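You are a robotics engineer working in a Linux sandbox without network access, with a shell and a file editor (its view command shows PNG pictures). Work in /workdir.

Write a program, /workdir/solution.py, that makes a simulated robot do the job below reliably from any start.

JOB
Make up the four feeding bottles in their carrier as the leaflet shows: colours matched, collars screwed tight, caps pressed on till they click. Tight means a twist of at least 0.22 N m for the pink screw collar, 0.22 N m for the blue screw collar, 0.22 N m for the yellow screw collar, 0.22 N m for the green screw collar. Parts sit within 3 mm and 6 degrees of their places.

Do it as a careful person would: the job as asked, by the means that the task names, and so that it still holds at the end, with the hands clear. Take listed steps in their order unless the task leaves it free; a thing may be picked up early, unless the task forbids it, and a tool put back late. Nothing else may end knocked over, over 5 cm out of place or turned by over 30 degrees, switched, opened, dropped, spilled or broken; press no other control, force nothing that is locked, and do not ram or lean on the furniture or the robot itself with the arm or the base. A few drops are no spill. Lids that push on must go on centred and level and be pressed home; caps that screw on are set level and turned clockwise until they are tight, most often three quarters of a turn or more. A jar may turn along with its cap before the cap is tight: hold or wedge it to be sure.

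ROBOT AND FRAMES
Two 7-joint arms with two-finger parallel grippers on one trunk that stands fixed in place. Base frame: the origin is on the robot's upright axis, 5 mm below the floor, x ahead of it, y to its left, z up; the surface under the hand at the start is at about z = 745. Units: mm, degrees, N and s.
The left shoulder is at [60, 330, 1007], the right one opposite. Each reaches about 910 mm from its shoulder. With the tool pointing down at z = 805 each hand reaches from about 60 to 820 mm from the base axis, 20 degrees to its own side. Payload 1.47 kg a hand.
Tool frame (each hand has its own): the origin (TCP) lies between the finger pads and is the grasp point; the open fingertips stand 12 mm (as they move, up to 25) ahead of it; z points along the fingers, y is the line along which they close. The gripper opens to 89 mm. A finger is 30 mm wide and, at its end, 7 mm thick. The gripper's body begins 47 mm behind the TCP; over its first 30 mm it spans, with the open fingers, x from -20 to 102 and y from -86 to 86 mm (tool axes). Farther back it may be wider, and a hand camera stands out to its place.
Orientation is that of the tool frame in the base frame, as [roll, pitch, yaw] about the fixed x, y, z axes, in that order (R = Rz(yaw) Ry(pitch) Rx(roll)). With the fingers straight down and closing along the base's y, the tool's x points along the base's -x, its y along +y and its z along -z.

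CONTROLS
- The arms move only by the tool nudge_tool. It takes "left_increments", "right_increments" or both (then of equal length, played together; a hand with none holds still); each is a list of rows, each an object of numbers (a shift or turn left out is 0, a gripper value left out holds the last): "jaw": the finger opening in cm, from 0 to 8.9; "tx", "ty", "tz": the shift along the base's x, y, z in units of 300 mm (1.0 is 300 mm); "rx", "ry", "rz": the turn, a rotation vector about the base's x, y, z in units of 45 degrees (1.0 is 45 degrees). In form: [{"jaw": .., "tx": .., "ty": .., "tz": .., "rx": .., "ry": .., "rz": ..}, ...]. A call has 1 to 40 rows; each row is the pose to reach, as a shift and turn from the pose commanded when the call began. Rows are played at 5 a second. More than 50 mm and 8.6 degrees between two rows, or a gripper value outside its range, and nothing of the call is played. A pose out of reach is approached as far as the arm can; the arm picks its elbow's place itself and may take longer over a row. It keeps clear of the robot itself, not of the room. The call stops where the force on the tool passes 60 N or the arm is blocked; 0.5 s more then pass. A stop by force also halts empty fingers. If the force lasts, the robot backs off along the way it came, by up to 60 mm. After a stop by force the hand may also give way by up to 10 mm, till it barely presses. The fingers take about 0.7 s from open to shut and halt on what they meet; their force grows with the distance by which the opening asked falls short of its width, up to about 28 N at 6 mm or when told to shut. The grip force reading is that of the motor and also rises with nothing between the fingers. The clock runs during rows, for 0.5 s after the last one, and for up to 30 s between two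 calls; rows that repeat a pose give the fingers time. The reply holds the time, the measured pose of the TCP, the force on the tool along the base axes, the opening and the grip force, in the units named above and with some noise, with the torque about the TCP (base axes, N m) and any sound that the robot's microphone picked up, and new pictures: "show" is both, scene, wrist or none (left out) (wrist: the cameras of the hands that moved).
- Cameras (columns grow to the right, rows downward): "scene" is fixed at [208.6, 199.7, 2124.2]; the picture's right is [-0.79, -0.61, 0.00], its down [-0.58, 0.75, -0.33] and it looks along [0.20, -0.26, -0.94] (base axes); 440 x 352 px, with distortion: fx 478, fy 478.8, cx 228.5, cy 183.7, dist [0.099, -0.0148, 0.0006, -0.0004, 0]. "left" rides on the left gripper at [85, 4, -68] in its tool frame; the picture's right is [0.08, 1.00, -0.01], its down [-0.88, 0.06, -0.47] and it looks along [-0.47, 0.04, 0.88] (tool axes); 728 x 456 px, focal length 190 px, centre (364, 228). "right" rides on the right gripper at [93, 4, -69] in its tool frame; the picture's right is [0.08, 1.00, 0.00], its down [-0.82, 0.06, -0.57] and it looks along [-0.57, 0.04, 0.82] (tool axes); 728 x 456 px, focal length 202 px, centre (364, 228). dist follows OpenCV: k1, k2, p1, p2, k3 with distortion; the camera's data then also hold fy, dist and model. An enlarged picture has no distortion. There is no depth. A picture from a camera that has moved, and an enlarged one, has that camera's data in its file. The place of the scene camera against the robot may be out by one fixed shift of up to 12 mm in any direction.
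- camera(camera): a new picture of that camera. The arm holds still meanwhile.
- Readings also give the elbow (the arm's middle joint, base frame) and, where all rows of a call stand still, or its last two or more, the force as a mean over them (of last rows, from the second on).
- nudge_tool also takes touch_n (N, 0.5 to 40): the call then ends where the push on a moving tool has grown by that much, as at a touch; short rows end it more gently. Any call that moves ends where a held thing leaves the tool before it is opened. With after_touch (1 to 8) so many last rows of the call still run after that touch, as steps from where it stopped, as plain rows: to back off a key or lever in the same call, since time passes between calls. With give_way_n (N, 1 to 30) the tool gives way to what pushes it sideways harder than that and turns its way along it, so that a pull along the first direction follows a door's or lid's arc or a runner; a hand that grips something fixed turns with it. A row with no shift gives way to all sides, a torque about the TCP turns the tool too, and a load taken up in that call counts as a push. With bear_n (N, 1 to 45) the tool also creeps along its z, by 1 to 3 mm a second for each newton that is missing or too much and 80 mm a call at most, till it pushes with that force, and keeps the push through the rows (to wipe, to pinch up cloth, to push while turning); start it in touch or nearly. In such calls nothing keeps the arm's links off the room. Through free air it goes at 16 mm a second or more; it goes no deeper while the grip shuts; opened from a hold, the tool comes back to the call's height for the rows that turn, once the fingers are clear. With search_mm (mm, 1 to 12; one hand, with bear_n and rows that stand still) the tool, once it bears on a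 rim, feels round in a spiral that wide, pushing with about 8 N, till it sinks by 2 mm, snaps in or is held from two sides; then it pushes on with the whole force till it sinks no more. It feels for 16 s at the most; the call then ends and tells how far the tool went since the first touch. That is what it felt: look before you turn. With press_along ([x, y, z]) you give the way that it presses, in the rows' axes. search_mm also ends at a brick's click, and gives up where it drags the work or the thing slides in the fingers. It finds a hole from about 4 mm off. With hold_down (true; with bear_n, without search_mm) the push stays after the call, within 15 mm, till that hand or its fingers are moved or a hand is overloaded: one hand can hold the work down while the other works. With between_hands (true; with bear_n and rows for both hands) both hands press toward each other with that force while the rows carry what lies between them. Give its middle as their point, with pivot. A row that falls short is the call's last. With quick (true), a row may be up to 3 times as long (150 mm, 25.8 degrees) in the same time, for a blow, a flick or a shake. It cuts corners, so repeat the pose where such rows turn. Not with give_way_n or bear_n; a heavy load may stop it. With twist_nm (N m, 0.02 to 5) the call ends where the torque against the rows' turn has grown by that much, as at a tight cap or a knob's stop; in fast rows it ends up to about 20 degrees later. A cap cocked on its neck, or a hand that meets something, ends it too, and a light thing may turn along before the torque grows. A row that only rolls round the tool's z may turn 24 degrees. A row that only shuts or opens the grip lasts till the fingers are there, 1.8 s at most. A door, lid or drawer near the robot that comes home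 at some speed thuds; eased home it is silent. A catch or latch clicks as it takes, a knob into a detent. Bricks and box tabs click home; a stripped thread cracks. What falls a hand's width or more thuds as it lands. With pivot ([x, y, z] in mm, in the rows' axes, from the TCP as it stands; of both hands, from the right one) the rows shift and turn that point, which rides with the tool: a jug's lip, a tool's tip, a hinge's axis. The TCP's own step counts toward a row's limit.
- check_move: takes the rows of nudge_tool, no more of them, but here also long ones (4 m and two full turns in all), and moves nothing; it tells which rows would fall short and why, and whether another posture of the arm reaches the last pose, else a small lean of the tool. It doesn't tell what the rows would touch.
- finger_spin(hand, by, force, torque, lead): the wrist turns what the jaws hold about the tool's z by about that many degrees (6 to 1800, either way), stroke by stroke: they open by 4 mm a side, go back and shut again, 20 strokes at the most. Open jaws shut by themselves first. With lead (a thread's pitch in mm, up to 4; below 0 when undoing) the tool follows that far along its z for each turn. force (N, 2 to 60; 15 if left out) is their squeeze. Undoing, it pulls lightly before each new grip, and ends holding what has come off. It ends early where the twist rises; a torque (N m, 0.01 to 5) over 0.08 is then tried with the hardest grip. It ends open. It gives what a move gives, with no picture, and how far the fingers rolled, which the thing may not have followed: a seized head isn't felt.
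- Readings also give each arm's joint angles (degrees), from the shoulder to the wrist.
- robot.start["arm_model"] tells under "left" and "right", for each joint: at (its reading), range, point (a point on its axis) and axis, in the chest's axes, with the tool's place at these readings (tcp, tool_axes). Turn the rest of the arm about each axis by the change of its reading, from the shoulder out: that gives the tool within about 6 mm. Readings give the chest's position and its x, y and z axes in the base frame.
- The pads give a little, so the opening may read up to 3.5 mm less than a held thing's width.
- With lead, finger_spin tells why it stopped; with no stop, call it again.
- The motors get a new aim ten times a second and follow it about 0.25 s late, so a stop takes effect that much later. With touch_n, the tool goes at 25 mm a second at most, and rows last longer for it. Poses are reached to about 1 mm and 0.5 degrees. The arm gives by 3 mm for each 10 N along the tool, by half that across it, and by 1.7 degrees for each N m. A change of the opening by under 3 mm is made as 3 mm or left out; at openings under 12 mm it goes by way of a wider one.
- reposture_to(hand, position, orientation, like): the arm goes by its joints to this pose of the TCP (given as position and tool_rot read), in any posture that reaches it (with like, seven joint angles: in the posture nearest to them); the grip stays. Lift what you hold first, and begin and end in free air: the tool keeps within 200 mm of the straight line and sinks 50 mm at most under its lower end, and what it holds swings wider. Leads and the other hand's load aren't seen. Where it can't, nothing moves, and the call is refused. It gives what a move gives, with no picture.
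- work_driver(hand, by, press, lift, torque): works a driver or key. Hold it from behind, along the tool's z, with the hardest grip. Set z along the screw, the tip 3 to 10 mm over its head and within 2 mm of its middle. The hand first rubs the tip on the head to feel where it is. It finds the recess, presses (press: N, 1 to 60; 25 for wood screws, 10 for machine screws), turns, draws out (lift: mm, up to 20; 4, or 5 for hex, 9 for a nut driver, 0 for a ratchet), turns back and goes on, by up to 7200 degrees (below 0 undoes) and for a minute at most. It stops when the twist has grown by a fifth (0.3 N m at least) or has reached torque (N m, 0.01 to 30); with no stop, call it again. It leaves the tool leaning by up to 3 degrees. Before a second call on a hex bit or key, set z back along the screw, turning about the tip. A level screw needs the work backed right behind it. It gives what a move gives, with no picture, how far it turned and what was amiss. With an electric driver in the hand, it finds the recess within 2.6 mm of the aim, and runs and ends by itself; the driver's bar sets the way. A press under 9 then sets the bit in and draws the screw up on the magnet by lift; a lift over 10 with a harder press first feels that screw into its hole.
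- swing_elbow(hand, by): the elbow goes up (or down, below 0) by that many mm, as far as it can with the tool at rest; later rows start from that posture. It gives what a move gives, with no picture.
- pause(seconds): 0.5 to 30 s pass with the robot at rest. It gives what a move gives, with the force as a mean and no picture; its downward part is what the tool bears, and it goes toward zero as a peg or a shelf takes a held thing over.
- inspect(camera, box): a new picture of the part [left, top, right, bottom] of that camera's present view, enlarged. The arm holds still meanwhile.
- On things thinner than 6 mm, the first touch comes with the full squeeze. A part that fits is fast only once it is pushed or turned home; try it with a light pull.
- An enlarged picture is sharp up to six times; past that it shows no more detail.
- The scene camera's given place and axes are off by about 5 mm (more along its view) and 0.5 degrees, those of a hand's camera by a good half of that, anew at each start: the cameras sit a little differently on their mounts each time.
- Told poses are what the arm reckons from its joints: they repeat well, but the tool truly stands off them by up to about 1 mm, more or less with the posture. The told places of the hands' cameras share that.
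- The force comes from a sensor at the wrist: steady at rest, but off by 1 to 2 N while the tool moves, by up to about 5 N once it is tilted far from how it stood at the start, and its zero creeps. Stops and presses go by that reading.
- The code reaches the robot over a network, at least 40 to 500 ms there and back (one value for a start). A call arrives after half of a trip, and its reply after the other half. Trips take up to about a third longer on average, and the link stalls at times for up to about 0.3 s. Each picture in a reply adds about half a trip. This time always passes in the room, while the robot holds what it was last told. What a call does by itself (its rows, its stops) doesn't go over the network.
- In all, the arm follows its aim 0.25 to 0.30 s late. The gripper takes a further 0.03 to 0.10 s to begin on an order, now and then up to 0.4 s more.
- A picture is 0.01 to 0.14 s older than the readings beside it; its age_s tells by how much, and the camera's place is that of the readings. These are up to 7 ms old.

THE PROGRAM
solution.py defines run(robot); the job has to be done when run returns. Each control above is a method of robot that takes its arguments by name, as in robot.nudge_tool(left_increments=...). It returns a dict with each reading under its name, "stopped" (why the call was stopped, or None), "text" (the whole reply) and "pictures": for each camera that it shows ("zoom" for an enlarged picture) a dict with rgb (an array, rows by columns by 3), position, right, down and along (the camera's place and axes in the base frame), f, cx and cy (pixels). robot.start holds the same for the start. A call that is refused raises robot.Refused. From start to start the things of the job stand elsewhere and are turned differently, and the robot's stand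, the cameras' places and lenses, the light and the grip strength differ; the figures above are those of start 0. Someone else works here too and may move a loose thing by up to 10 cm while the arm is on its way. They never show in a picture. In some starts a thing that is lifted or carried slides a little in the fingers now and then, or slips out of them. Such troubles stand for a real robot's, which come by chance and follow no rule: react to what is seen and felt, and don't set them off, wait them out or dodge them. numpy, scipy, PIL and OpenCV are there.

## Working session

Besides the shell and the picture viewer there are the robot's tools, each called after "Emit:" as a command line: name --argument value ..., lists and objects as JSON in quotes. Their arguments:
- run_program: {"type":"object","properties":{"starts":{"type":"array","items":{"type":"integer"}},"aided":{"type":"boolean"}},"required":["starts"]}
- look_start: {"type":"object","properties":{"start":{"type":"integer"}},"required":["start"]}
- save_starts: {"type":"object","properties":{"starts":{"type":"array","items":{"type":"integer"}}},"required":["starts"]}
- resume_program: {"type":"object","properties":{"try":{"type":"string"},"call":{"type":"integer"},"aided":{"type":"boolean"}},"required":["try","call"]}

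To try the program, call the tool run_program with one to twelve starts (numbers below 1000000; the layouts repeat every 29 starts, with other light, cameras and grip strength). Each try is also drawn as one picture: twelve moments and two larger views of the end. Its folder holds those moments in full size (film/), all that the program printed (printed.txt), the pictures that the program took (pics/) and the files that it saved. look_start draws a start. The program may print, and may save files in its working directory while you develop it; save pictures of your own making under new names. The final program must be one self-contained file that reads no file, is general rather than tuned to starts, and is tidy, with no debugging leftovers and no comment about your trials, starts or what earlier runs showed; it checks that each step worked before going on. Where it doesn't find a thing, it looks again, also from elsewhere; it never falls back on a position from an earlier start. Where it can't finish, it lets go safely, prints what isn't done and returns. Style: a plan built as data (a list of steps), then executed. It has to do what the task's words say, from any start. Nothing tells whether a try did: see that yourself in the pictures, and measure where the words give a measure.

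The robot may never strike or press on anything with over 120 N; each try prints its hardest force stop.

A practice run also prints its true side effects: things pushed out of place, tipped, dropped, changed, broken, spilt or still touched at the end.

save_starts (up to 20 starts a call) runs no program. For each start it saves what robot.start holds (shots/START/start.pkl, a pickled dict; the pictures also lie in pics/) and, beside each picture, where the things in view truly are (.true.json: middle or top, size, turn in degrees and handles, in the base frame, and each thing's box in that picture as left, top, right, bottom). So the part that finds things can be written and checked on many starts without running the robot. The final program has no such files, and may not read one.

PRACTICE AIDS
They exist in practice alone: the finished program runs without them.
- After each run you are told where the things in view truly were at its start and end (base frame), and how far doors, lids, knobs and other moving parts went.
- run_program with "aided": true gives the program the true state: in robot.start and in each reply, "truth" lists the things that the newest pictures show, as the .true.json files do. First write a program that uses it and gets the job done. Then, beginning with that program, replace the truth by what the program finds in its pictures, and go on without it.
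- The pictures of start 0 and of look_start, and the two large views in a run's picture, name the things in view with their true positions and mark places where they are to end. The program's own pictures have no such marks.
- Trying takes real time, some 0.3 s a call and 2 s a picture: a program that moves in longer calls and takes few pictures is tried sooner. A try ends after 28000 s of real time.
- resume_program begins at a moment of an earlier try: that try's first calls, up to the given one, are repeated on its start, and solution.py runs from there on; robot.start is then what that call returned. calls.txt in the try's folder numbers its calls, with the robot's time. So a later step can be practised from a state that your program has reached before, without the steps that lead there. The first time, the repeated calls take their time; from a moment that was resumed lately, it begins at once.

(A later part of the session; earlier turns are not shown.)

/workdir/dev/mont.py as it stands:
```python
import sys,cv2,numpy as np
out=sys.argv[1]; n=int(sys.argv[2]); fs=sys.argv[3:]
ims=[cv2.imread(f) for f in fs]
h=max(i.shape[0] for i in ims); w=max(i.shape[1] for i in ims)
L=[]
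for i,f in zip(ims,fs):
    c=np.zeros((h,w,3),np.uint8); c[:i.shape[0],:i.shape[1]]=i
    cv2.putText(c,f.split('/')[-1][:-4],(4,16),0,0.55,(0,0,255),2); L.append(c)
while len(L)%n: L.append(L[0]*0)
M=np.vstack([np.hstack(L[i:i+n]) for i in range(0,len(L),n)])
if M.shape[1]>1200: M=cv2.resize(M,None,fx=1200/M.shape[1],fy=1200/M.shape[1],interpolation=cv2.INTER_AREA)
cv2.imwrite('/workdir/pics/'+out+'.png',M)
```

```bash
cd /workdir && p(){ awk -v a=$2 -v b=$3 '$1>=a && $1<=b' runs/024_start$1/log.txt | grep -v "stock [cb][aeo]\|stock teat\| sag \|swung\|carrier again" | cut -c1-130; echo; }; p 30 415 419; p 30 725 745; p 44 300 420 | grep -v "match 0.[012]. colour 0.0"; grep "stock cap" runs/024_start36/log.txt | head -7; grep -h "grasp teat\|grasp cap" runs/024*/log.txt | awk '{printf "%s%s ",substr($3,1,1),$9}'; python3 dev/mont.py a 3 runs/024_start30/k0418_ring.jpg runs/024_start44/k032[6-9]_tube.jpg runs/024_start44/k033[01]_tube.jpg runs/024_start36/k1429_cap.jpg 2>/dev/null || ls runs/024_start44/k03*
```

```text
 415.1    short left [603.7 -73.3 843.9] [603.6 -73.3 869.2] 0.33
 415.1 placed bottle left 24.6 [-0.1 -0.  24.6] [ 0.3 -0.2 -0.4]
 418.5 load [-0.2 -0.1 -0.2] lean 0.1 0.51 0.51
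 418.5 shows bottle green [585.5 -51.6 891.1] tilt 0.1 match 0.51 colour 0.44
 418.5 carrier [662.3 -40.3 740.5] -15.8 0.36
 418.5 shows ring green [604.5 -74.7 751.1] tilt 0.0 match 0.34 colour 0.50
 418.5 TROUBLE stand the bottles in their pockets the green pocket is not as it was left

 729.8    told right ['stopped in row 6 (right hand): the held thing left the tool; the commanded pose is now the measured one']
 729.8    short right [ 587.5 -343.5  776.6] [ 587.8 -343.8  776.9] 0.27
 729.8 grasp teat width 33.5 opening 30.4 force 4.9
 734.4 load [-0.5  0.2 -0.1] lean 0.2 0.62 0.63
 734.4 shows teat latex [ 653.6 -117.   930. ] tilt 0.1 match 0.62 colour 0.96
 734.4 carrier [662.3 -41.7 740.5] -16.1 0.70
 734.4 shows tube teal [ 696.6 -102.2  802.2] tilt 0.0 match 0.73 colour 0.96
 739.6    short right [ 698.6 -101.6  901.2] [ 698.9 -101.8  910.9] 0.11
 739.6 placed teat left 9.0 [ 0.3 -0.2  9. ] [0.  0.1 0.4]
 742.8    again [0. 0. 0.] left -0.2

 315.1 shows tube teal [ 775.6 -278.8  739.9] tilt 74.8 match 0.86 colour 0.89
 321.0 grasp tube width 23.2 opening 23.2 force 27.8
 330.1 load [0.3 0.1 0.1] lean 0.2 0.18 0.18
 330.1 shows tube teal [544.7  43.9 877.9] tilt 0.1 match 0.18 colour 0.88
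 331.3 TROUBLE put in the vent tubes the tube is not seen in the fingers
 343.4    short right [ 658.9 -307.   773.4] [ 659.  -306.5  777.1] 0.17
 402.8 stock tube teal [666.1 297.7 780.7] tilt 2 match 0.59
 402.8 stock tube teal [ 594.6 -322.9  780.6] tilt 0 match 0.55
 402.8 stock tube teal [790.1 373.8 756.8] tilt 86 match 0.55
 402.8 stock tube teal [ 655.6 -359.6  755.2] tilt 75 match 0.46
 402.8 missing []
 402.8 STEP 8 put in the vent tubes 1 cpu 157
 402.8 choice 6.57 [754.  356.  754.3] 86.43 left 110.00 44.93 170 0.35 green

 152.0 stock cap None [ 527.8 -166.   767.1] tilt 0 match 0.67
 152.0 stock cap None [ 486.3 -301.5  767.1] tilt 0 match 0.65
 152.0 stock cap None [572.4 373.3 767.4] tilt 0 match 0.59
 152.0 stock cap None [545.  240.3 767.8] tilt 0 match 0.54
1508.4 stock cap None [ 454.7 -183.1  767.5] tilt 0 match 0.69
1508.4 stock cap None [ 486.6 -301.2  767.1] tilt 0 match 0.69
1508.4 stock cap None [545.1 240.2 767.3] tilt 0 match 0.59
t2.0 t4.9 t1.7 t1.7 c10.2 c13.1 c10.6 c10.7 t4.7 t4.7 t5.0 t4.8 c8.9 c0.1 c10.2 c9.9 c8.2 c9.5 t4.8 t3.8 t5.6 t6.0 c7.0 c6.7 c7.2 c5.6 t10.9 t8.8 t11.4 t9.0 c10.5 c6.4 c8.6 c9.0 t4.1 t3.7 t4.7 t4.3 c10.0 c10.6 c10.8 c10.6 t4.8 t4.2 t5.4 t4.5 c6.9 c9.6 c9.8 c6.4 t3.1 t2.8 t3.4 t3.3 c10.3 c9.7 c10.3 c8.7 t1.7 t1.9 t2.1 t1.8 c13.3 c10.7 c12.8 c13.5 runs/024_start44/k0315_tube.jpg
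runs/024_start44/k0330_tube.jpg
```

```bash
cd /workdir; ls; ls dev dev/src; wc -l dev/src/*; cat dev/ed.py; cat dev/build.py
```

```text
dev
pics
runs
shots
solution.py
start0
dev:
base.py
build.py
c1.py
dry.py
dry.sh
dry2.py
e1.py
e2.py
e3.py
e4.py
e5.py
e6.py
e7.py
e8.py
e9.py
ed.py
f1.py
good_024.py
hooks.py
kin.py
load.py
mont.py
p0.py
rect.py
scenes
shows.py
src
src_024
sum.sh
survey.py
t1.py
trays.py
v1.py
v2.py
v3.py
v4.py
v5.py
v6.py
v7.py
v8.py
why.py

dev/src:
a_head.py
b_parts.py
c_vision.py
d_kin.py
e_scene.py
f_hand.py
g_job.py
    71 dev/src/a_head.py
   145 dev/src/b_parts.py
   339 dev/src/c_vision.py
   111 dev/src/d_kin.py
   158 dev/src/e_scene.py
   392 dev/src/f_hand.py
   688 dev/src/g_job.py
  1904 total
def sub(f,a,b,n=1):
    f=f if '/' in f else [x for x in __import__('glob').glob('/workdir/dev/src/*.py') if x.split('/')[-1].startswith(f)][0]
    s=open(f).read(); assert s.count(a)>=1,('missing',f,a); assert n==0 or s.count(a)==n,('many',f,a); open(f,'w').write(s.replace(a,b))
def between(f,a,b,new):
    f=f if '/' in f else [x for x in __import__('glob').glob('/workdir/dev/src/*.py') if x.split('/')[-1].startswith(f)][0]
    s=open(f).read(); assert s.count(a)==1,(f,a,s.count(a)); i=s.index(a); j=s.index(b,i) if b else len(s); open(f,'w').write(s[:i]+new+s[j:])
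import glob,sys
src=''.join(open(f).read() for f in sorted(glob.glob('/workdir/dev/src/*.py')))
if 'final' in sys.argv: src=''.join(l for l in src.splitlines(True) if not l.rstrip().endswith('#dev'))
else:
    src+=open('/workdir/dev/hooks.py').read()
    for f in sys.argv[1:]: src+=open(f).read()
compile(src,'solution.py','exec')
open('/workdir/solution.py','w').write(src); print(len(src.splitlines()),'lines')
```

```bash
cd /workdir; cat dev/src/g_job.py
```

```text
# ---------------------------------------------------------------- the job

TABLE_GUESS = 740
STATIONS = ((360, 140), (600, 140), (600, 420), (360, 420))
TIGHT, FIRM = 0.3, 0.5      # twists: the least that is accepted, and what is aimed for
PRESS = 50                  # the hardest push on a cap


class Job(Arms):
    """The steps of the job. Each one checks its own result and raises Trouble if it is not good."""

    def __init__(self, robot):
        super().__init__(robot)
        self.unfolded = self.oriented = False
        self.surveys, self.positioned = 0, None
        self.fast, self.tries, self.holds = {COLLAR: [], CAP: []}, Counter(), []
        self.troubles, self.random = [], np.random.default_rng(0)

    def whim(self):
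        """A random cost that grows with each failure, so that the next try differs from the last."""
        return 0.5 * len(self.troubles) * self.random.random()

    # ---- finding things

    def unfold(self):
        """Bring both arms into an elbow-up posture, with the cameras on the far side of the hands."""
        for hand in sorted(self.hands, key=lambda hand: -hand.sign * hand.p[1]):
            p = hand.chain.points[0] + [390, 0, 45]
            hand.go(p, pace=45)
            hand.reposture(p, outward(hand, p, 0), Chain.EASY)
        self.unfolded = True

    def survey(self):
        """Pictures of the whole table top, from somewhat different places each time."""
        shift = np.array([(0, 0), (50, 45), (-20, -35), (75, -10)][self.surveys % 4])
        self.surveys += 1
        views = []
        for hand in sorted(self.hands, key=lambda hand: hand.sign * hand.p[1]):
            for x, y in STATIONS + shift:
                R = outward(hand, hand.chain.points[0] + X, 25)
                self.travel(hand, np.array([x, y * hand.sign, TABLE_GUESS + 260.0]), R, jaw=89)
                views.append(hand.zoom((108, 0, 620, 320), np.vstack([h.body() for h in self.hands])))
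            self.park(hand)
        return views

    def get_bearings(self):
        """Find the carrier, calibrate both cameras on it, feel its height, and then find everything else."""
        self.scene = None
        views = self.survey()
        carrier, view = spot_carrier(views[:2] + views[4:6], TABLE_GUESS, (0.9, 0.95, 1, 1.05, 1.1))
        carrier, close, plate = carrier.refit([view], (3, 3, 0.01), 3, 0.03), {}, None
        if carrier.match < 0.4:
            raise Trouble("the carrier was not found")
        for hand in self.hands:
            self.park(self.other(hand))
            close[hand] = [self.view_carrier(hand, carrier, *pose) for pose in ((-90, 175), (0, 270), (90, 175))]
            carrier = calibrate(hand.lens, close[hand], carrier, plate)
            plate = carrier.centre[2] + PLATE * carrier.size
            view = close[hand][1]
            white = np.median(view.read(view.rgb, view.pixels(np.r_[carrier.centre[:2], plate] + circle(15, 3) * 15)), 0)
            hand.lens.gain = white.mean() / white
        self.map_scene(views, carrier, [BOTTLE])
        felt = {}
        for hand in self.hands[::-1]:
            felt[hand] = self.touch_plate(hand)
            seen = carrier.refit([self.view_carrier(hand, carrier, 0, 175)], (3, 3, 2), 1)
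            if seen.match < 0.45 or abs(felt[hand] - plate) > 9.5:
                raise Trouble("the carrier is not where it was seen")
        size = None
        for _ in range(2):
            found = [calibrate(hand.lens, close[hand], carrier, felt[hand], size) for hand in self.hands]
            size = (found[0].size + found[1].size) / 2
            [log("calibrated", h.side, h.lens.error, c.centre, c.yaw, "%.3f" % c.size, felt[h]) for h, c in zip(self.hands, found)]  #dev
        self.map_scene(views, Carrier((found[0].centre + found[1].centre) / 2, found[0].yaw, size), SEATS)
        self.oriented = True

    def map_scene(self, views, carrier, kinds):
        scene = Scene(carrier)
        scene.find_fixtures(views)
        scene.name_pockets(views)
        scene.take_stock(views, kinds)
        self.scene = scene

    def view_carrier(self, hand, carrier, spin, rise, margin=50):
        far = length((carrier.centre - hand.chain.points[0])[:2])
        R = outward(hand, carrier.centre, np.clip((far - 620) / 6, 0, 35))
        self.travel(hand, carrier.centre + R[:, 2] / R[2, 2] * rise, R @ turn(Z, spin), jaw=89)
        return self.look(hand, [ring.middle for ring in carrier.rings()], margin)

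    def touch_plate(self, hand):
        """The height of the carrier's plate, felt between its rings."""
        spot = Part(POST, self.scene.carrier.centre + Z * (PLATE + 3 - height(POST)) * self.scene.size, Z, self.scene.size)
        stance = self.best(self.stances(hand, spot, pokes(spot, height(POST))), "touch the carrier")
        self.park(self.other(hand))
        self.travel(hand, stance.p + Z * 130, stance.R, stance.q, jaw=stance.grip.width)
        hand.go(stance.p + Z * 45)
        left = hand.feel(stance.p - Z * 15, stance.R, gently=22)
        self.lift(hand, 100)
        return spot.at(height(POST))[2] - 15 + left

    def look_again(self):
        """Find the carrier and the loose parts afresh."""
        views, scene = self.survey(), self.scene
        guesses = [scene.carrier, spot_carrier(views[:2] + views[4:6], scene.table, [scene.size])[0]]
        fits = []
        for guess in guesses:
            trial = copy(scene)
            trial.move_carrier(guess)
            near = sorted(views, key=lambda view: -view.trust(guess.centre))[:3]
            fits.append(trial.carrier.refit(near, (4, 4, 0.1), 2, cover=trial.stacked()))
        log("carrier again", *[(c.centre, c.yaw, c.match) for c in fits])  #dev
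        scene.move_carrier(max(fits, key=lambda carrier: carrier.match))
        scene.find_fixtures(views)
        hand = min(self.hands, key=lambda hand: length(hand.p - scene.carrier.centre))
        scene.take_stock(views + [self.view_carrier(hand, scene.carrier, spin, 235, 110) for spin in (-70, 70)], SEATS)

    def sight_stack(self, view, colour, cover=()):
        """Bring the places of the carrier and of one pocket's stack up to date from a close picture."""
        scene = self.scene
        carrier = scene.carrier.refit([view], (2, 2, 0.2), 1, cover=[*cover, *scene.stacked()])
        log("carrier", carrier.centre, "%.1f %.2f" % (carrier.yaw, carrier.match))  #dev
        if carrier.match > 0.4:
            scene.move_carrier(carrier)
        stack = scene.stacks[colour] or [scene.ring(colour)]
        cover = [*cover, *scene.stacked(but=colour), *(r for r in scene.carrier.rings() if scene.stacks[colour])]
        stack = fit([view], lambda v: [part.moved(v) for part in stack], (1.5, 1.5, 0.01), cover)
        if not shows([view], stack[-1]):
            if scene.stacks[colour] and colour not in self.fast.get(stack[-1].kind, ()):
                scene.stacks[colour].pop()
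            raise Trouble(f"the {colour} pocket is not as it was left")
        if scene.stacks[colour]:
            scene.stacks[colour] = stack
        else:
            scene.move_carrier(replace(scene.carrier, centre=scene.carrier.centre + stack[0].foot - scene.ring(colour).foot))

    # ---- choosing

    def best(self, stances, purpose):
        if not stances:
            raise Trouble(f"no hand can {purpose}")
        return min(stances, key=lambda s: s.cost + s.grip.cost + self.whim())

    def placings(self, hand, choices, kind, colour):
        """Stances that set a part on its seat, for those grips that leave its foot free."""
        choices = [grip for grip in choices if grip.proud < DROP and grip.part.axis[2] < -0.2]
        return self.stances(hand, self.scene.seat(kind, colour), choices, self.scene.stacks[colour])

    def choose(self, kind, pockets):
        """The part to take next, the stance to take it in, and its pocket.

        A part that sits badly in the carrier comes first, then those that have fallen over, then far pockets.
        """
        pockets = sorted(pockets, key=lambda colour: -self.scene.ring(colour).foot[0])
        parts = [part for part in self.scene.loose if part.kind is kind]
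        parts = [part for part in parts if self.scene.on_carrier(part.middle)] or parts
        rounds = [([part], pockets) for part in parts if part.fallen] + [(parts, [colour]) for colour in pockets]
        model = Part(kind, 0 * Z, Z, self.scene.size)
        choices = grips(model) + end_grips(model)

        @lru_cache(None)
        def placing_costs(hand, colour):
            return {s.grip: s.cost for s in self.placings(hand, choices, kind, colour)[::-1]}

        for candidates, colours in rounds:
            options = []
            for part, hand in product(candidates, self.hands):
                matching = [colour for colour in colours if own_colour(kind, colour) == part.colour]
                usable = [grip for grip in choices if part.fallen or (grip.part.axis[2] < -0.6 and grip.proud < DROP)]
                for stance, colour in product(self.stances(hand, part, usable, self.under(part)) if matching else (), matching):
                    cost = placing_costs(hand, colour).get(stance.grip, np.inf)
                    if part.fallen:
                        passed_on = placing_costs(self.other(hand), colour)
                        cost = min([cost] + [3.5 + grip.cost + c for grip, c in passed_on.items() if stance.grip.proud > 10])
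                    options.append((cost + stance.cost + stance.grip.cost + self.whim(), part, stance, colour))
            options = [option for option in options if option[0] < np.inf]
            if options:
                log("choice", *[(o[0], o[1].foot, o[1].tilt, o[2].hand.side, angle(o[2].grip.part.axis, -Z), o[2].grip.width, o[2].spin, o[2].cost, o[3]) for o in [min(options, key=lambda option: option[0])]][0])  #dev
                return min(options, key=lambda option: option[0])[1:]
        raise Trouble(f"no {kind.name} was found that a hand can take")

    def under(self, part):
        """The stack that a part is perched on, if any."""
        return [p for p in self.scene.stacked() if length((p.foot - part.middle)[:2]) < 20]

    # ---- taking and placing

    @staticmethod
    def grasp(hand, part, grip):
        hand.shut_on(grip)
        hand.held = replace(grip, part=part.carried(-hand.p @ hand.R, hand.R.T))

    def pick(self, part, stance):
        """Look at a loose part from close by, take it and lift it."""
        hand, scene = stance.hand, self.scene
        self.park(self.other(hand))
        others = [p for p in scene.loose if p is not part]
        cover = [p for p in others + scene.stacked() if length(p.foot - part.foot) < 160]
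        for _ in range(3):
            self.hover(stance, part.at(part.kind.core[1]), jaw=stance.grip.width + SPARE)
            view = self.look(hand, [part.foot, part.at(height(part.kind))], 42)
            seen = plainer(*(refit([view], part, *spread, cover) for spread in (((3, 3, 2.5), 5), ((6, 6, 5), 12))))
            if part.tilt < 8 and part.foot[2] < scene.floor(part.foot) + 2:
                standing = replace(part, foot=np.r_[part.foot[:2], scene.floor(part.foot)])
                seen = plainer(refit([view], standing, (3, 3, 0.7), 1.5, cover), seen)
            if not shows([view], seen):
                scene.doubted.append(part)
                raise Trouble(f"the {part.kind.name} is not where it was seen")
            part = scene.grounded(seen)
            scene.loose = others + [part]
            same = self.stances(hand, part, [stance.grip], self.under(part))
            if not same:
                raise Rethink(f"the {part.kind.name} needs another grip")
            alike = [s for s in same if angle(s.R.T, stance.R.T).max() < 25]
            stance = self.best(alike or same, f"take the {part.kind.name}")
            if alike:
                break
        left = self.lower(hand, stance.p, stance.R, -stance.R[:, 2] if part.fallen else Z, gently=5)
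        if left > 2.5:
            raise Trouble(f"the fingers met something beside the {part.kind.name}")
        self.grasp(hand, part, stance.grip)
        scene.loose = others
        self.lift(hand, 85)

    def sight_load(self, hand, view):
        """Measure how a part really sits in the fingers; tells whether it is seen there."""
        def posed(v):
            spin = Rot.from_rotvec([v[4], v[3], 0], degrees=True).as_matrix()
            pivot = Z * (fingertip(hand.opening) - 6)
            return [hand.held.part.carried(pivot - spin @ pivot + v[:3], spin).carried(hand.p, hand.R)]

        view = hand.load_view(view)
        fits = [fit([view], posed, spread)[0] for spread in ((1.5, 0.6, 1.0, 2, 0.7), (4, 0.6, 5, 8, 1))]
        seen = plainer(*fits)
        log("load", (seen.middle - hand.load.middle) @ hand.R, "lean %.1f" % angle(seen.axis, hand.load.axis), "%.2f %.2f" % (fits[0].match, fits[1].match))  #dev
        if shown := shows([view], seen, 0.55):
            hand.held = replace(hand.held, part=seen.carried(-hand.p @ hand.R, hand.R.T))
        return shown

    def hand_over(self, giver, colour):
        """Pass a part to the other hand, in a grip from which that one can set it in place."""
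        taker, part = self.other(giver), giver.load
        placing = {s.grip: s.cost for s in self.placings(taker, grips(part), part.kind, colour)[::-1]}
        meeting, options = np.array([470, 0, self.scene.table + 290]), []
        for axis in leaning(*grid([50, 70, 90, 110], 90 * taker.sign + np.array([-25, 0, 25])).T):
            shown = replace(part, axis=axis, foot=meeting - axis * height(part.kind) / 2)
            takes = self.stances(taker, shown, list(placing), aloft=True)[:60]
            for give in self.stances(giver, shown, [giver.held], aloft=True)[:16:2] if takes else ():
                apart = np.min([gap_between(np.array([take.balls(back, 4) for take in takes]), give.balls(0, 4))
                                for back in (0, 15, 40)], 0)
                options += [(give.cost + take.cost + take.grip.cost + placing[take.grip] + 3 * np.exp(-gap / 4), give, take)
                            for take, gap in zip(takes, apart) if gap > 2.5]
        if not options:
            self.put_back(giver)
            raise Rethink(f"the {part.kind.name} had to be laid down for another grip")
        _, give, take = min(options, key=lambda option: option[0])
        log("handover", give.p, give.R[:, 2], take.p, take.R[:, 2], np.degrees(give.q), np.degrees(take.q))  #dev
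        way = -take.R[:, 2]
        self.travel(giver, give.p, give.R, give.q)
        self.travel(taker, take.p + way * 55, take.R, take.q, jaw=take.grip.width + SPARE)
        ends = [giver.load.foot, giver.load.at(height(part.kind))]
        self.sight_load(giver, self.look(giver, ends, 40))
        view = giver.load_view(self.look(taker, ends, 40))
        seen = plainer(*(refit([view], giver.load, [shift] * 3, lean) for shift, lean in ((1.5, 1.5), (5, 8))))
        if not shows([view], seen):
< truncated lines 266-415 >
...ner tilt", angle(grip.part.axis, -Z), len(stroke))  #dev
        self.holds.append(hold)
        self.park(turner)
        self.travel(holder, hold.p + Z * 125, hold.R, hold.q, jaw=hold.grip.width + SPARE + 2)
        if self.lower(holder, hold.p, hold.R, gently=0, touch=6) > 3:
            raise Trouble(f"the hand met something beside the {colour} bottle")
        holder.shut_on(hold.grip, loaded=True)
        collar = scene.stacks[colour][-1]
        self.hover(middle, collar.at(height(COLLAR)), jaw=grip.width + SPARE, slant=15)
        view = self.look(turner, collar.middle, 50)
        collar = plainer(*(refit([view], collar, *spread, scene.stacks[colour][:-1]) for spread in (((2, 2, 1), 1), ((3, 3, 4), 6))))
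        if not shows([view], collar):
            raise Trouble(f"the {colour} collar is not seen on its bottle")
        collar = replace(collar, foot=collar.middle - Z * length(collar.middle - collar.foot), axis=Z)
        if self.lower(turner, *grip.pose(collar, middle.R[:, 1]), gently=0) > 2.5:
            raise Trouble(f"the fingers met something beside the {colour} collar")
        twist = self.wind(holder, stroke, collar)
        scene.stacks[colour][-1] = scene.seat(COLLAR, colour).moved(Z * (TIGHT_SEAT - SEATS[COLLAR]) * scene.size)
        self.lift(turner, 45)
        holder.back_off()
        proud = self.check_top(middle, colour).foot[2] - scene.stacks[colour][-1].foot[2]
        log("screwed", colour, "twist %.2f" % twist)  #dev
        self.park(turner)
        self.lift(holder, 125)
        if twist < TIGHT or proud > 3.5:
            raise Trouble(f"the {colour} collar does not screw down tight")
        self.fast[COLLAR].append(colour)

    @staticmethod
    def wind(holder, stroke, collar):
        """Turn a collar clockwise, stroke by stroke, until it is firm; returns the twist that the holder felt."""
        turner, grip, sweep = stroke[0].hand, stroke[0].grip, 10 * (len(stroke) - 1)

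        def pose(done):
            return grip.pose(collar.moved(-Z * LEAD * (wound + done) / 360), turn(Z, -done) @ stroke[0].R[:, 1])

        def felt():
            """The twists about the collar's axis that the two hands feel."""
            holder.note(turner.reply)
            return np.array([sign * (hand.torque + np.cross(hand.p - collar.foot, hand.force) / 1000)[2]
                             for hand, sign in ((turner, 1), (holder, -1))])

        def finished():
            return max(twists) >= FIRM or sum(np.greater(twists, TIGHT)) > 12 or sum(np.greater(twists, 0.1)) > 50

        wound, done, twists = 0.0, sweep / 2, [0.0]
        while wound < 1100 and not finished():
            back = turner.play(paced([turner.aim] + [pose(a) for a in np.linspace(done, 0, 12)], 20))
            begun = done = 0.0 if back else angle(turner.R[:, 1], stroke[0].R[:, 1])
            slack = felt()
            turner.shut_on(grip, loaded=True)
            while done < sweep - 2 and not finished() and not turner.fell_short():
                if twists[-1] < 0.1:
                    free = turner.play([pose(a) for a in np.arange(sweep, done, -4)[::-1]], loaded=True, twist_nm=0.1)
                    done = max(done, angle(turner.R[:, 1], stroke[0].R[:, 1]))
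                    if free or turner.fell_short():
                        break
                done += 2
                turner.go(*pose(done), loaded=True)
                twists.append((felt() - slack).min())
                log("   snug %.0f twist %.2f %.2f" % (wound + done, *(felt() - slack)), turner.force)  #dev
            log("   stroke %.0f twist %.2f %.2f" % (wound + done, *(felt() - slack)), turner.force, turner.opening)  #dev
            turner.set_jaw(grip.width + 8, loaded=True)
            wound += done - begun
            if done - begun < 15:
                break
        return max(twists)

    # ---- capping

    def press(self, colour):
        """Push a cap home with the fingertips."""
        cap = self.scene.stacks[colour][-1]
        stances = [replace(stance, cost=stance.cost + length(hand.p - cap.foot) / 500) for hand in self.hands
                   for stance in self.stances(hand, cap, pokes(cap, height(CAP)), self.scene.stacks[colour])]
        stance = self.best(stances, f"press the {colour} bottle's cap")
        hand = stance.hand
        self.park(self.other(hand))
        self.travel(hand, stance.p + Z * 25, stance.R, stance.q, jaw=stance.grip.width)
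        slack, clicks = hand.force[2], hand.clicks
        left = hand.feel(stance.p - Z * 5, stance.R, gently=15) - 5
        log("press from %.1f" % left, hand.side, angle(stance.R[:, 2], -Z))  #dev
        if not -3.5 < left < 11:
            raise Trouble(f"the cap of the {colour} bottle is not felt where it should be")
        self.bear_down(hand, stance, slack, clicks)
        hand.play(paced([hand.aim, (stance.p + Z * 5, stance.R)], 8), loaded=True)
        self.lift(hand, 25)
        self.check_top(stance, colour)
        if hand.clicks == clicks:
            raise Rethink(f"the cap of the {colour} bottle did not click")
        self.fast[CAP].append(colour)

    @staticmethod
    def bear_down(hand, stance, slack, clicks):
        """Push down till a click. The first steps show how the arm gives, and the full push makes up for that."""
        touched, drift = np.r_[stance.p[:2], hand.p[2]], np.zeros(3)
        for _ in range(10):
            off = (touched - hand.p) * [1, 1, 0]
            drift += 0.3 * off
            hand.play([(hand.aim[0] + 0.7 * off + drift - Z * 3.5, stance.R @ hand.R.T @ hand.aim[1])], loaded=True)
            push = hand.force[2] - slack
            log("   push", hand.p - stance.p, hand.force)  #dev
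            if hand.clicks > clicks or hand.p[2] < stance.p[2] - 8:
                return
            if push > 18:
                touched[2], more = hand.p[2], 1.2 * PRESS / push
                spin = Rot.from_rotvec(more * Rot.from_matrix(hand.aim[1] @ hand.R.T).as_rotvec()).as_matrix()
                hand.go(touched + more * (hand.aim[0] - hand.p), spin @ stance.R, pace=2.5, loaded=True, touch_n=float(PRESS - push))
                log("   pushed", hand.p - stance.p, hand.reply["stopped"])  #dev
                return

    # ---- the carrier

    def workable(self, carrier):
        """Whether both hands could get at every bottle, with the carrier at a place."""
        scene = self.scene
        self.scene = copy(scene)
        self.scene.move_carrier(carrier)
        self.scene.loose = [part for part in scene.loose if part.kind in (COLLAR, CAP)]
        self.scene.stacks = {c: [self.scene.seat(kind, c) for kind in (BOTTLE, TEAT, COLLAR)] for c in COLOURS}
        far_first = sorted(set(COLOURS) - set(self.fast[COLLAR]), key=lambda colour: -self.scene.ring(colour).foot[0])
        good = all((plan := self.plan_twist(colour)) and len(plan[2]) > 5 and plan[0] < 7 for colour in far_first)
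        self.scene = scene
        return good

    def free_places(self):
        """Places that the carrier can be slid to in a straight line, with how far each is."""
        scene, start = self.scene, self.scene.carrier
        low = np.vstack([scene.fixtures(), *(part.cloud()[::5] for part in scene.loose)])
        low = low[(low[:, 2] < scene.table + 60) & (length(low - start.centre) < 330)]
        table = Delaunay(scene.fixtures()[::3, :2])
        sides, places = np.multiply(CARRIER, scene.size), []
        for x, y, yaw in grid(np.arange(-160, 61, 10), np.arange(-100, 101, 10), np.arange(-24, 25, 6)):
            shift = np.array([x, y, 0])
            if table.find_simplex((start.centre + shift - X * 60)[:2]) >= 0 and not any(
                    within(low, start.centre + shift * k, start.yaw + yaw * k, sides + 14 * k).any() for k in (1, 0.75, 0.5, 0.25)):
                places.append((length(shift), replace(start, centre=start.centre + shift, yaw=start.yaw + yaw)))
        return places

    def carrier_is_positioned(self):
        unmoved = self.positioned and length(self.positioned.centre - self.scene.carrier.centre) < 15
        return unmoved or len(self.fast[COLLAR]) == 4

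    def position_carrier(self):
        """Slide the carrier nearer, no farther than needed, if both hands could not get at every bottle."""
        def stretch(carrier):
            reach = max(length((ring.foot - hand.chain.points[0])[:2]) for ring in carrier.rings() for hand in self.hands)
            return abs(reach - 680) + abs((carrier.yaw + 45) % 90 - 45)

        places = self.free_places()
        goals = [min(near, key=stretch) for limit in (42, 70, 100, 170) if (near := [c for far, c in places if far <= limit])]
        goal = next((goal for goal in [self.scene.carrier, *goals] if self.workable(goal)), self.scene.carrier)
        if goal is self.scene.carrier:
            self.positioned = goal
            return
        log("slide", self.scene.carrier, goal)  #dev
        moved, options = copy(self.scene), []
        moved.move_carrier(goal)
        for hand, colour in product(self.hands, COLOURS):
            ring = self.scene.ring(colour)
            for stance in self.stances(hand, ring, grips(ring), self.scene.stacks[colour])[:20]:
                p, R = stance.grip.pose(moved.ring(colour), turn(Z, goal.yaw - self.scene.carrier.yaw) @ stance.R[:, 1])
                options.append((stance.cost + stance.grip.cost, colour, stance, paced([(stance.p, stance.R), (p, R)], 10, 2)))
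        bystanders = cKDTree(np.vstack([self.scene.fixtures(), *(part.cloud() for part in self.scene.loose)]))
        for _, colour, stance, path in sorted(options, key=lambda option: option[0]):
            hand, ring = stance.hand, self.scene.ring(colour)
            if gaps(bystanders, hand.balls(*map(np.array, zip(*path)), opening=stance.grip.width + SPARE)).min() > 6:
                self.park(self.other(hand))
                self.hover(stance, ring.at(height(RING)), jaw=stance.grip.width + SPARE)
                self.sight_stack(self.look(hand, ring.middle, 70), colour)
                if self.lower(hand, *stance.grip.pose(self.scene.ring(colour), stance.R[:, 1])) > 3:
                    raise Trouble("the fingers met something beside the carrier's ring")
                hand.shut_on(stance.grip)
                slid = hand.play(path, touch_n=12)
                hand.set_jaw(stance.grip.width + SPARE)
                self.lift(hand, 60)
                if not slid:
                    raise Trouble("the carrier did not slide")
                self.scene = moved
                seen = goal.refit([self.view_carrier(hand, goal, 0, 200)], (4, 4, 0.1), 3, cover=moved.stacked())
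                if seen.match < 0.45:
                    raise Trouble("the carrier is not where it was slid to")
                self.positioned = seen
                return moved.move_carrier(seen)
        raise Trouble("no hand can slide the carrier")

    # ---- steps and their retries

    def lacking(self, kind):
        """The pockets whose stacks have no part of a kind yet."""
        return [colour for colour, stack in self.scene.stacks.items() if len(stack) <= list(SEATS).index(kind)]

    def add_fastened(self, kind, fasten):
        """Fasten a collar or cap that is on its seat, or else set the next one there."""
        loose = [colour for colour in COLOURS if colour not in self.lacking(kind) + self.fast[kind]]
        colour = min(loose, key=lambda colour: self.tries[kind, colour], default=None)
        if colour and (self.tries[kind, colour] < 2 or not self.lacking(kind)):
            self.tries[kind, colour] += 1
            fasten(self, colour)
        else:
            self.add(kind)

    def stand_clear(self):
        """Set down whatever is held, let go, and take both hands out of the way, the upper one first."""
        for hand in sorted(self.hands, key=lambda hand: (bool(hand.held), -hand.p[2])):
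            if hand.held:
                self.put_back(hand)
            if hand.squeeze > 4:
                hand.back_off()
            if hand.p[2] < TABLE_GUESS + 200:
                self.lift(hand, 60)
            self.park(hand)

    def attempt(self, step):
        """Make one move toward a step's goal. After trouble, stand clear and look again first."""
        try:
            if self.troubles and not isinstance(self.troubles[-1], Rethink):
                self.stand_clear()
                if self.oriented:
                    self.look_again()
                self.troubles[-1] = Rethink()
            else:
                mark(self, step, len(self.troubles))  #dev
                step.action(self, *step.arguments)
                self.troubles = []
        except (Trouble, self.hands[0].robot.Refused) as trouble:
            self.troubles.append(trouble)
            print(f"{step.title}: {trouble}")
            log("TROUBLE", step.title, trouble)  #dev

    def finish(self):
        for _ in range(3):
            try:
                return self.stand_clear()
            except (Trouble, self.hands[0].robot.Refused) as trouble:
                print(f"take the hands clear: {trouble}")

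    def left_to_do(self):
        if not self.scene:
            return ["the carrier and the parts were not found"]
        lacks = {colour: [f"no {kind.name}" for kind in list(SEATS)[len(stack):]]
                 + ["not screwed tight"] * (colour not in self.fast[COLLAR]) + ["not clicked shut"] * (colour not in self.fast[CAP])
                 for colour, stack in self.scene.stacks.items()}
        return [f"the {colour} pocket ({', '.join(items)})" for colour, items in lacks.items() if items]


@dataclass(frozen=True)
class Step:
    title: str
    done: object            # tells from a job whether the step's goal holds
    action: object          # a method of Job that brings the goal nearer
    arguments: tuple = ()


PLAN = [Step("unfold the arms", lambda job: job.unfolded, Job.unfold),
        Step("find the carrier and the parts", lambda job: job.oriented, Job.get_bearings),
        Step("have the carrier within reach", Job.carrier_is_positioned, Job.position_carrier),
        Step("stand the bottles in their pockets", lambda job: not job.lacking(BOTTLE), Job.add, (BOTTLE,)),
        Step("put in the vent tubes", lambda job: not job.lacking(TUBE), Job.add, (TUBE,)),
        Step("put on the teats", lambda job: not job.lacking(TEAT), Job.add, (TEAT,)),
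        Step("screw on the collars", lambda job: len(job.fast[COLLAR]) == 4, Job.add_fastened, (COLLAR, Job.screw)),
        Step("press on the caps", lambda job: len(job.fast[CAP]) == 4, Job.add_fastened, (CAP, Job.press))]
MOST_MOVES, MOST_TROUBLES = 90, 6


def run(robot):
    job = Job(robot)
    for _ in range(MOST_MOVES):
        step = next((step for step in PLAN if not step.done(job)), None)
        if not step or len(job.troubles) >= MOST_TROUBLES:
            break
        job.attempt(step)
    job.finish()
    print("\n".join(f"Not done: {item}" for item in job.left_to_do()) or "All four bottles are made up.")
```

```bash
cd /workdir; sed -n 262,420p dev/src/g_job.py
```

```text
        self.sight_load(giver, self.look(giver, ends, 40))
        view = giver.load_view(self.look(taker, ends, 40))
        seen = plainer(*(refit([view], giver.load, [shift] * 3, lean) for shift, lean in ((1.5, 1.5), (5, 8))))
        if not shows([view], seen):
            raise Trouble(f"the {part.kind.name} is not seen in the other hand")
        p, R = take.grip.pose(seen, take.R[:, 1])
        taker.go(p + way * 45, R)
        if taker.feel(p, R, way) > 2.5:
            taker.go(p + way * 70)
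            raise Trouble("the hands met too early")
        try:
            self.grasp(taker, seen, take.grip)
            giver.let_go()
        finally:
            empty = giver if taker.held else taker
            empty.go(empty.aim[0] - empty.R[:, 2] * 80, pace=20)
        self.park(giver)
        return taker

    def place(self, hand, colour):
        """Set the part in a hand on its seat, let go, and look whether it sits."""
        kind, scene, clicks = hand.held.part.kind, self.scene, hand.clicks
        for _ in range(4):
            stance = self.best(self.placings(hand, [hand.held], kind, colour), f"set the {kind.name} in place")
            top = (scene.stacks[colour] or [scene.ring(colour)])[-1]
            self.hover(stance, top.at(height(top.kind)))
            view = self.look(hand, [hand.load.foot, hand.load.at(height(kind)), top.at(height(top.kind)), scene.ring(colour).foot], 38)
            if not self.sight_load(hand, view):
                hand.check_load(doubt=True)
                raise Trouble(f"the {kind.name} is not seen in the fingers")
            self.sight_stack(view, colour, [hand.load])
            seat = scene.seat(kind, colour)
            p, R = hand.held.pose(seat.moved(Z * hand.held.proud), stance.R[:, 1])
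            if angle(R[:, 2], stance.R[:, 2]) < 5:
                if self.settle(hand, p, R):
                    break
                self.lift(hand, 30)
        else:
            raise Trouble(f"the {kind.name} does not go onto its seat")
        hand.let_go()
        scene.stacks[colour].append(seat)
        self.lift(hand, 36)
        self.check_top(stance, colour)
        if kind is CAP and hand.clicks > clicks:
            self.fast[CAP].append(colour)

    def settle(self, hand, p, R):
        """Feel a held part down onto its seat, and where it catches just short of that, a little to each side.

        Tells whether it may be let go. A collar that has reached its thread would lift the bottle, so it stays.
        """
        kind = hand.held.part.kind
        seated, caught = {COLLAR: (4, 8.5), CAP: (4, 8.5), TEAT: (3, 12)}.get(kind, (3, 3))
        left = self.lower(hand, p - Z * 0.7, R, gently=15) - 0.7
        log("placed", kind.name, "left %.1f" % left, hand.p - p, hand.force)  #dev
        for shift in np.vstack([0 * X, circle(1, 1.6) * 0.9, circle(1, 1.1) * 1.9]):
            if not seated < left < 14:
                break
            depth, touch = (5, 8) if kind is COLLAR and left < caught else (0.7, 4)
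            hand.go(p + shift + Z * (left + 2.5), R)
            left = hand.feel(p + shift - Z * depth, R, gently=20, touch=touch) - depth
            log("   again", shift, "left %.1f" % left)  #dev
            hand.check_load()
        return left < caught

    def check_top(self, stance, colour):
        """Look whether the top part of a stack sits as it should; if it does not seem to, look from elsewhere too."""
        scene, views = self.scene, []
        seat = scene.stacks[colour][-1]
        cover = [part for part in scene.stacked() + scene.carrier.rings() if part is not seat]
        for elsewhere in (False, True):
            self.hover(stance, seat.at(height(seat.kind)), slant=22, elsewhere=elsewhere)
            views.append(self.look(stance.hand, [seat.at(height(seat.kind)), scene.ring(colour).foot], 42))
            seen = plainer(*(refit(views, seat, *spread, cover) for spread in (((1.5, 1.5, 1), 1), ((4, 4, 5), 8))))
            log("top", seat.kind.name, colour, seen.middle - seat.middle, "tilt %.1f" % seen.tilt)  #dev
            shown = shows(views, seen)
            if shown and sits(seen, seat):
                if length(shift := (seen.middle - seat.middle) * [1, 1, 0]) > 2:
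                    scene.stacks[colour] = [part.moved(shift) for part in scene.stacks[colour]]
                return seen
        scene.stacks[colour].pop()
        if not shown:
            raise Trouble(f"the {seat.kind.name} is not in its place in the {colour} pocket")
        scene.loose.append(seen)
        raise Rethink(f"the {seat.kind.name} in the {colour} pocket sits askew")

    def put_back(self, hand):
        """Set the part in a hand down on a free spot of a tray, upright if the grip allows."""
        scene, kind = self.scene, hand.held.part.kind
        spots = grid(np.arange(*CHART[0], 15), np.arange(*CHART[1], 15), [0])
        spots = spots[scene.on_tray(spots, -40)]
        spots[:, 2] = scene.floor(spots)
        room = np.minimum(scene.obstacles().query(spots + Z * 25)[0], 60)
        costs = length(spots - hand.chain.points[0] - X * 450) / 20 - room + [10 * self.whim() for _ in spots]
        spots = spots[np.argsort(costs)[:6]]
        leans = [*product((0, *kind.tilts)[kind is TUBE:], (180, 90, 270, 0)), *product([hand.load.tilt], range(0, 360, 45))]
        for (tilt, heading), spot in product(leans, spots):
            axis = leaning(tilt, heading)
            foot = spot + (Z * rest_height(kind, tilt) - axis * [1, 1, 0] * height(kind) / 2) * scene.size
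            part = replace(hand.load, foot=foot, axis=axis)
            for stance in self.stances(hand, part, [hand.held])[:1]:
                self.park(self.other(hand))
                self.travel(hand, stance.p + Z * 130, stance.R, stance.q)
                hand.feel(stance.p - Z * 3, stance.R)
                hand.let_go()
                scene.loose.append(part)
                return self.lift(hand, 70)
        raise Trouble(f"there is no room to set the {kind.name} down")

    def add(self, kind):
        """Take one part of a kind and set it in a pocket that lacks it."""
        part, stance, colour = self.choose(kind, self.lacking(kind))
        self.pick(part, stance)
        hand = stance.hand
        if not self.placings(hand, [hand.held], kind, colour):
            hand = self.hand_over(hand, colour)
        self.place(hand, colour)

    # ---- screwing

    def plan_twist(self, colour):
        """A stance that holds a bottle from the side, and the other hand's stances along a stroke on its collar."""
        bottle, collar = self.scene.seat(BOTTLE, colour), self.scene.seat(COLLAR, colour).moved(-Z * 4)
        stack, options = [self.scene.seat(kind, colour) for kind in (BOTTLE, TUBE, TEAT, COLLAR)], []
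        for holder, turner in permutations(self.hands):
            holds = self.stances(holder, bottle, grips(bottle, HOLDING_BANDS, (72, 80, 87)), stack)[:16]
            turns = self.stances(turner, collar, grips(collar, BANDS[COLLAR][:1], TILTS[:7] + (40,)), stack) if holds else []
            balls = np.array([stance.balls() for stance in turns])
            for hold in holds if turns else ():
                apart = np.minimum(*(gap_between(balls + [0, 0, rise, 0], hold.balls()) for rise in (0, 30)))
                arms_apart = gap_between(bulky(balls), bulky(hold.balls()))
                free = {(stance.grip, stance.spin): replace(stance, cost=stance.cost + 4 * np.exp(-wide / 15))
                        for stance, gap, wide in zip(turns, apart, arms_apart) if gap > 7 and wide > 15}
                tried = sum(old.hand is holder and length(old.p - hold.p) < 30 and angle(old.R[:, 2], hold.R[:, 2]) < 25
                            for old in self.holds)
                for stance in free.values():
                    stroke = [stance]
                    while len(stroke) < 12 and (after := free.get((stance.grip, (stroke[-1].spin - 10) % 360))):
                        if np.abs(after.q - stroke[-1].q).max() > 0.6:
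                            break
                        stroke.append(after)
                        cost = hold.cost + 2 * stance.grip.cost + max(s.cost for s in stroke) + 10 / (len(stroke) - 1)
                        options.append((cost + 2 * tried, hold, list(stroke)))
        return min([option for option in options if len(option[2]) > 3], key=lambda option: option[0], default=None)

    def screw(self, colour):
        """Hold a bottle with one hand and screw its collar tight with the other."""
        plan, scene = self.plan_twist(colour), self.scene
        if not plan:
            raise Trouble(f"the hands cannot both get at the {colour} bottle")
        _, hold, stroke = plan
        holder, middle = hold.hand, stroke[len(stroke) // 2]
        turner, grip = middle.hand, middle.grip
        log("twist", colour, plan[0], holder.side, hold.R[:, 2], hold.p, np.degrees(hold.q), "turner tilt", angle(grip.part.axis, -Z), len(stroke))  #dev
        self.holds.append(hold)
        self.park(turner)
        self.travel(holder, hold.p + Z * 125, hold.R, hold.q, jaw=hold.grip.width + SPARE + 2)
        if self.lower(holder, hold.p, hold.R, gently=0, touch=6) > 3:
            raise Trouble(f"the hand met something beside the {colour} bottle")
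```

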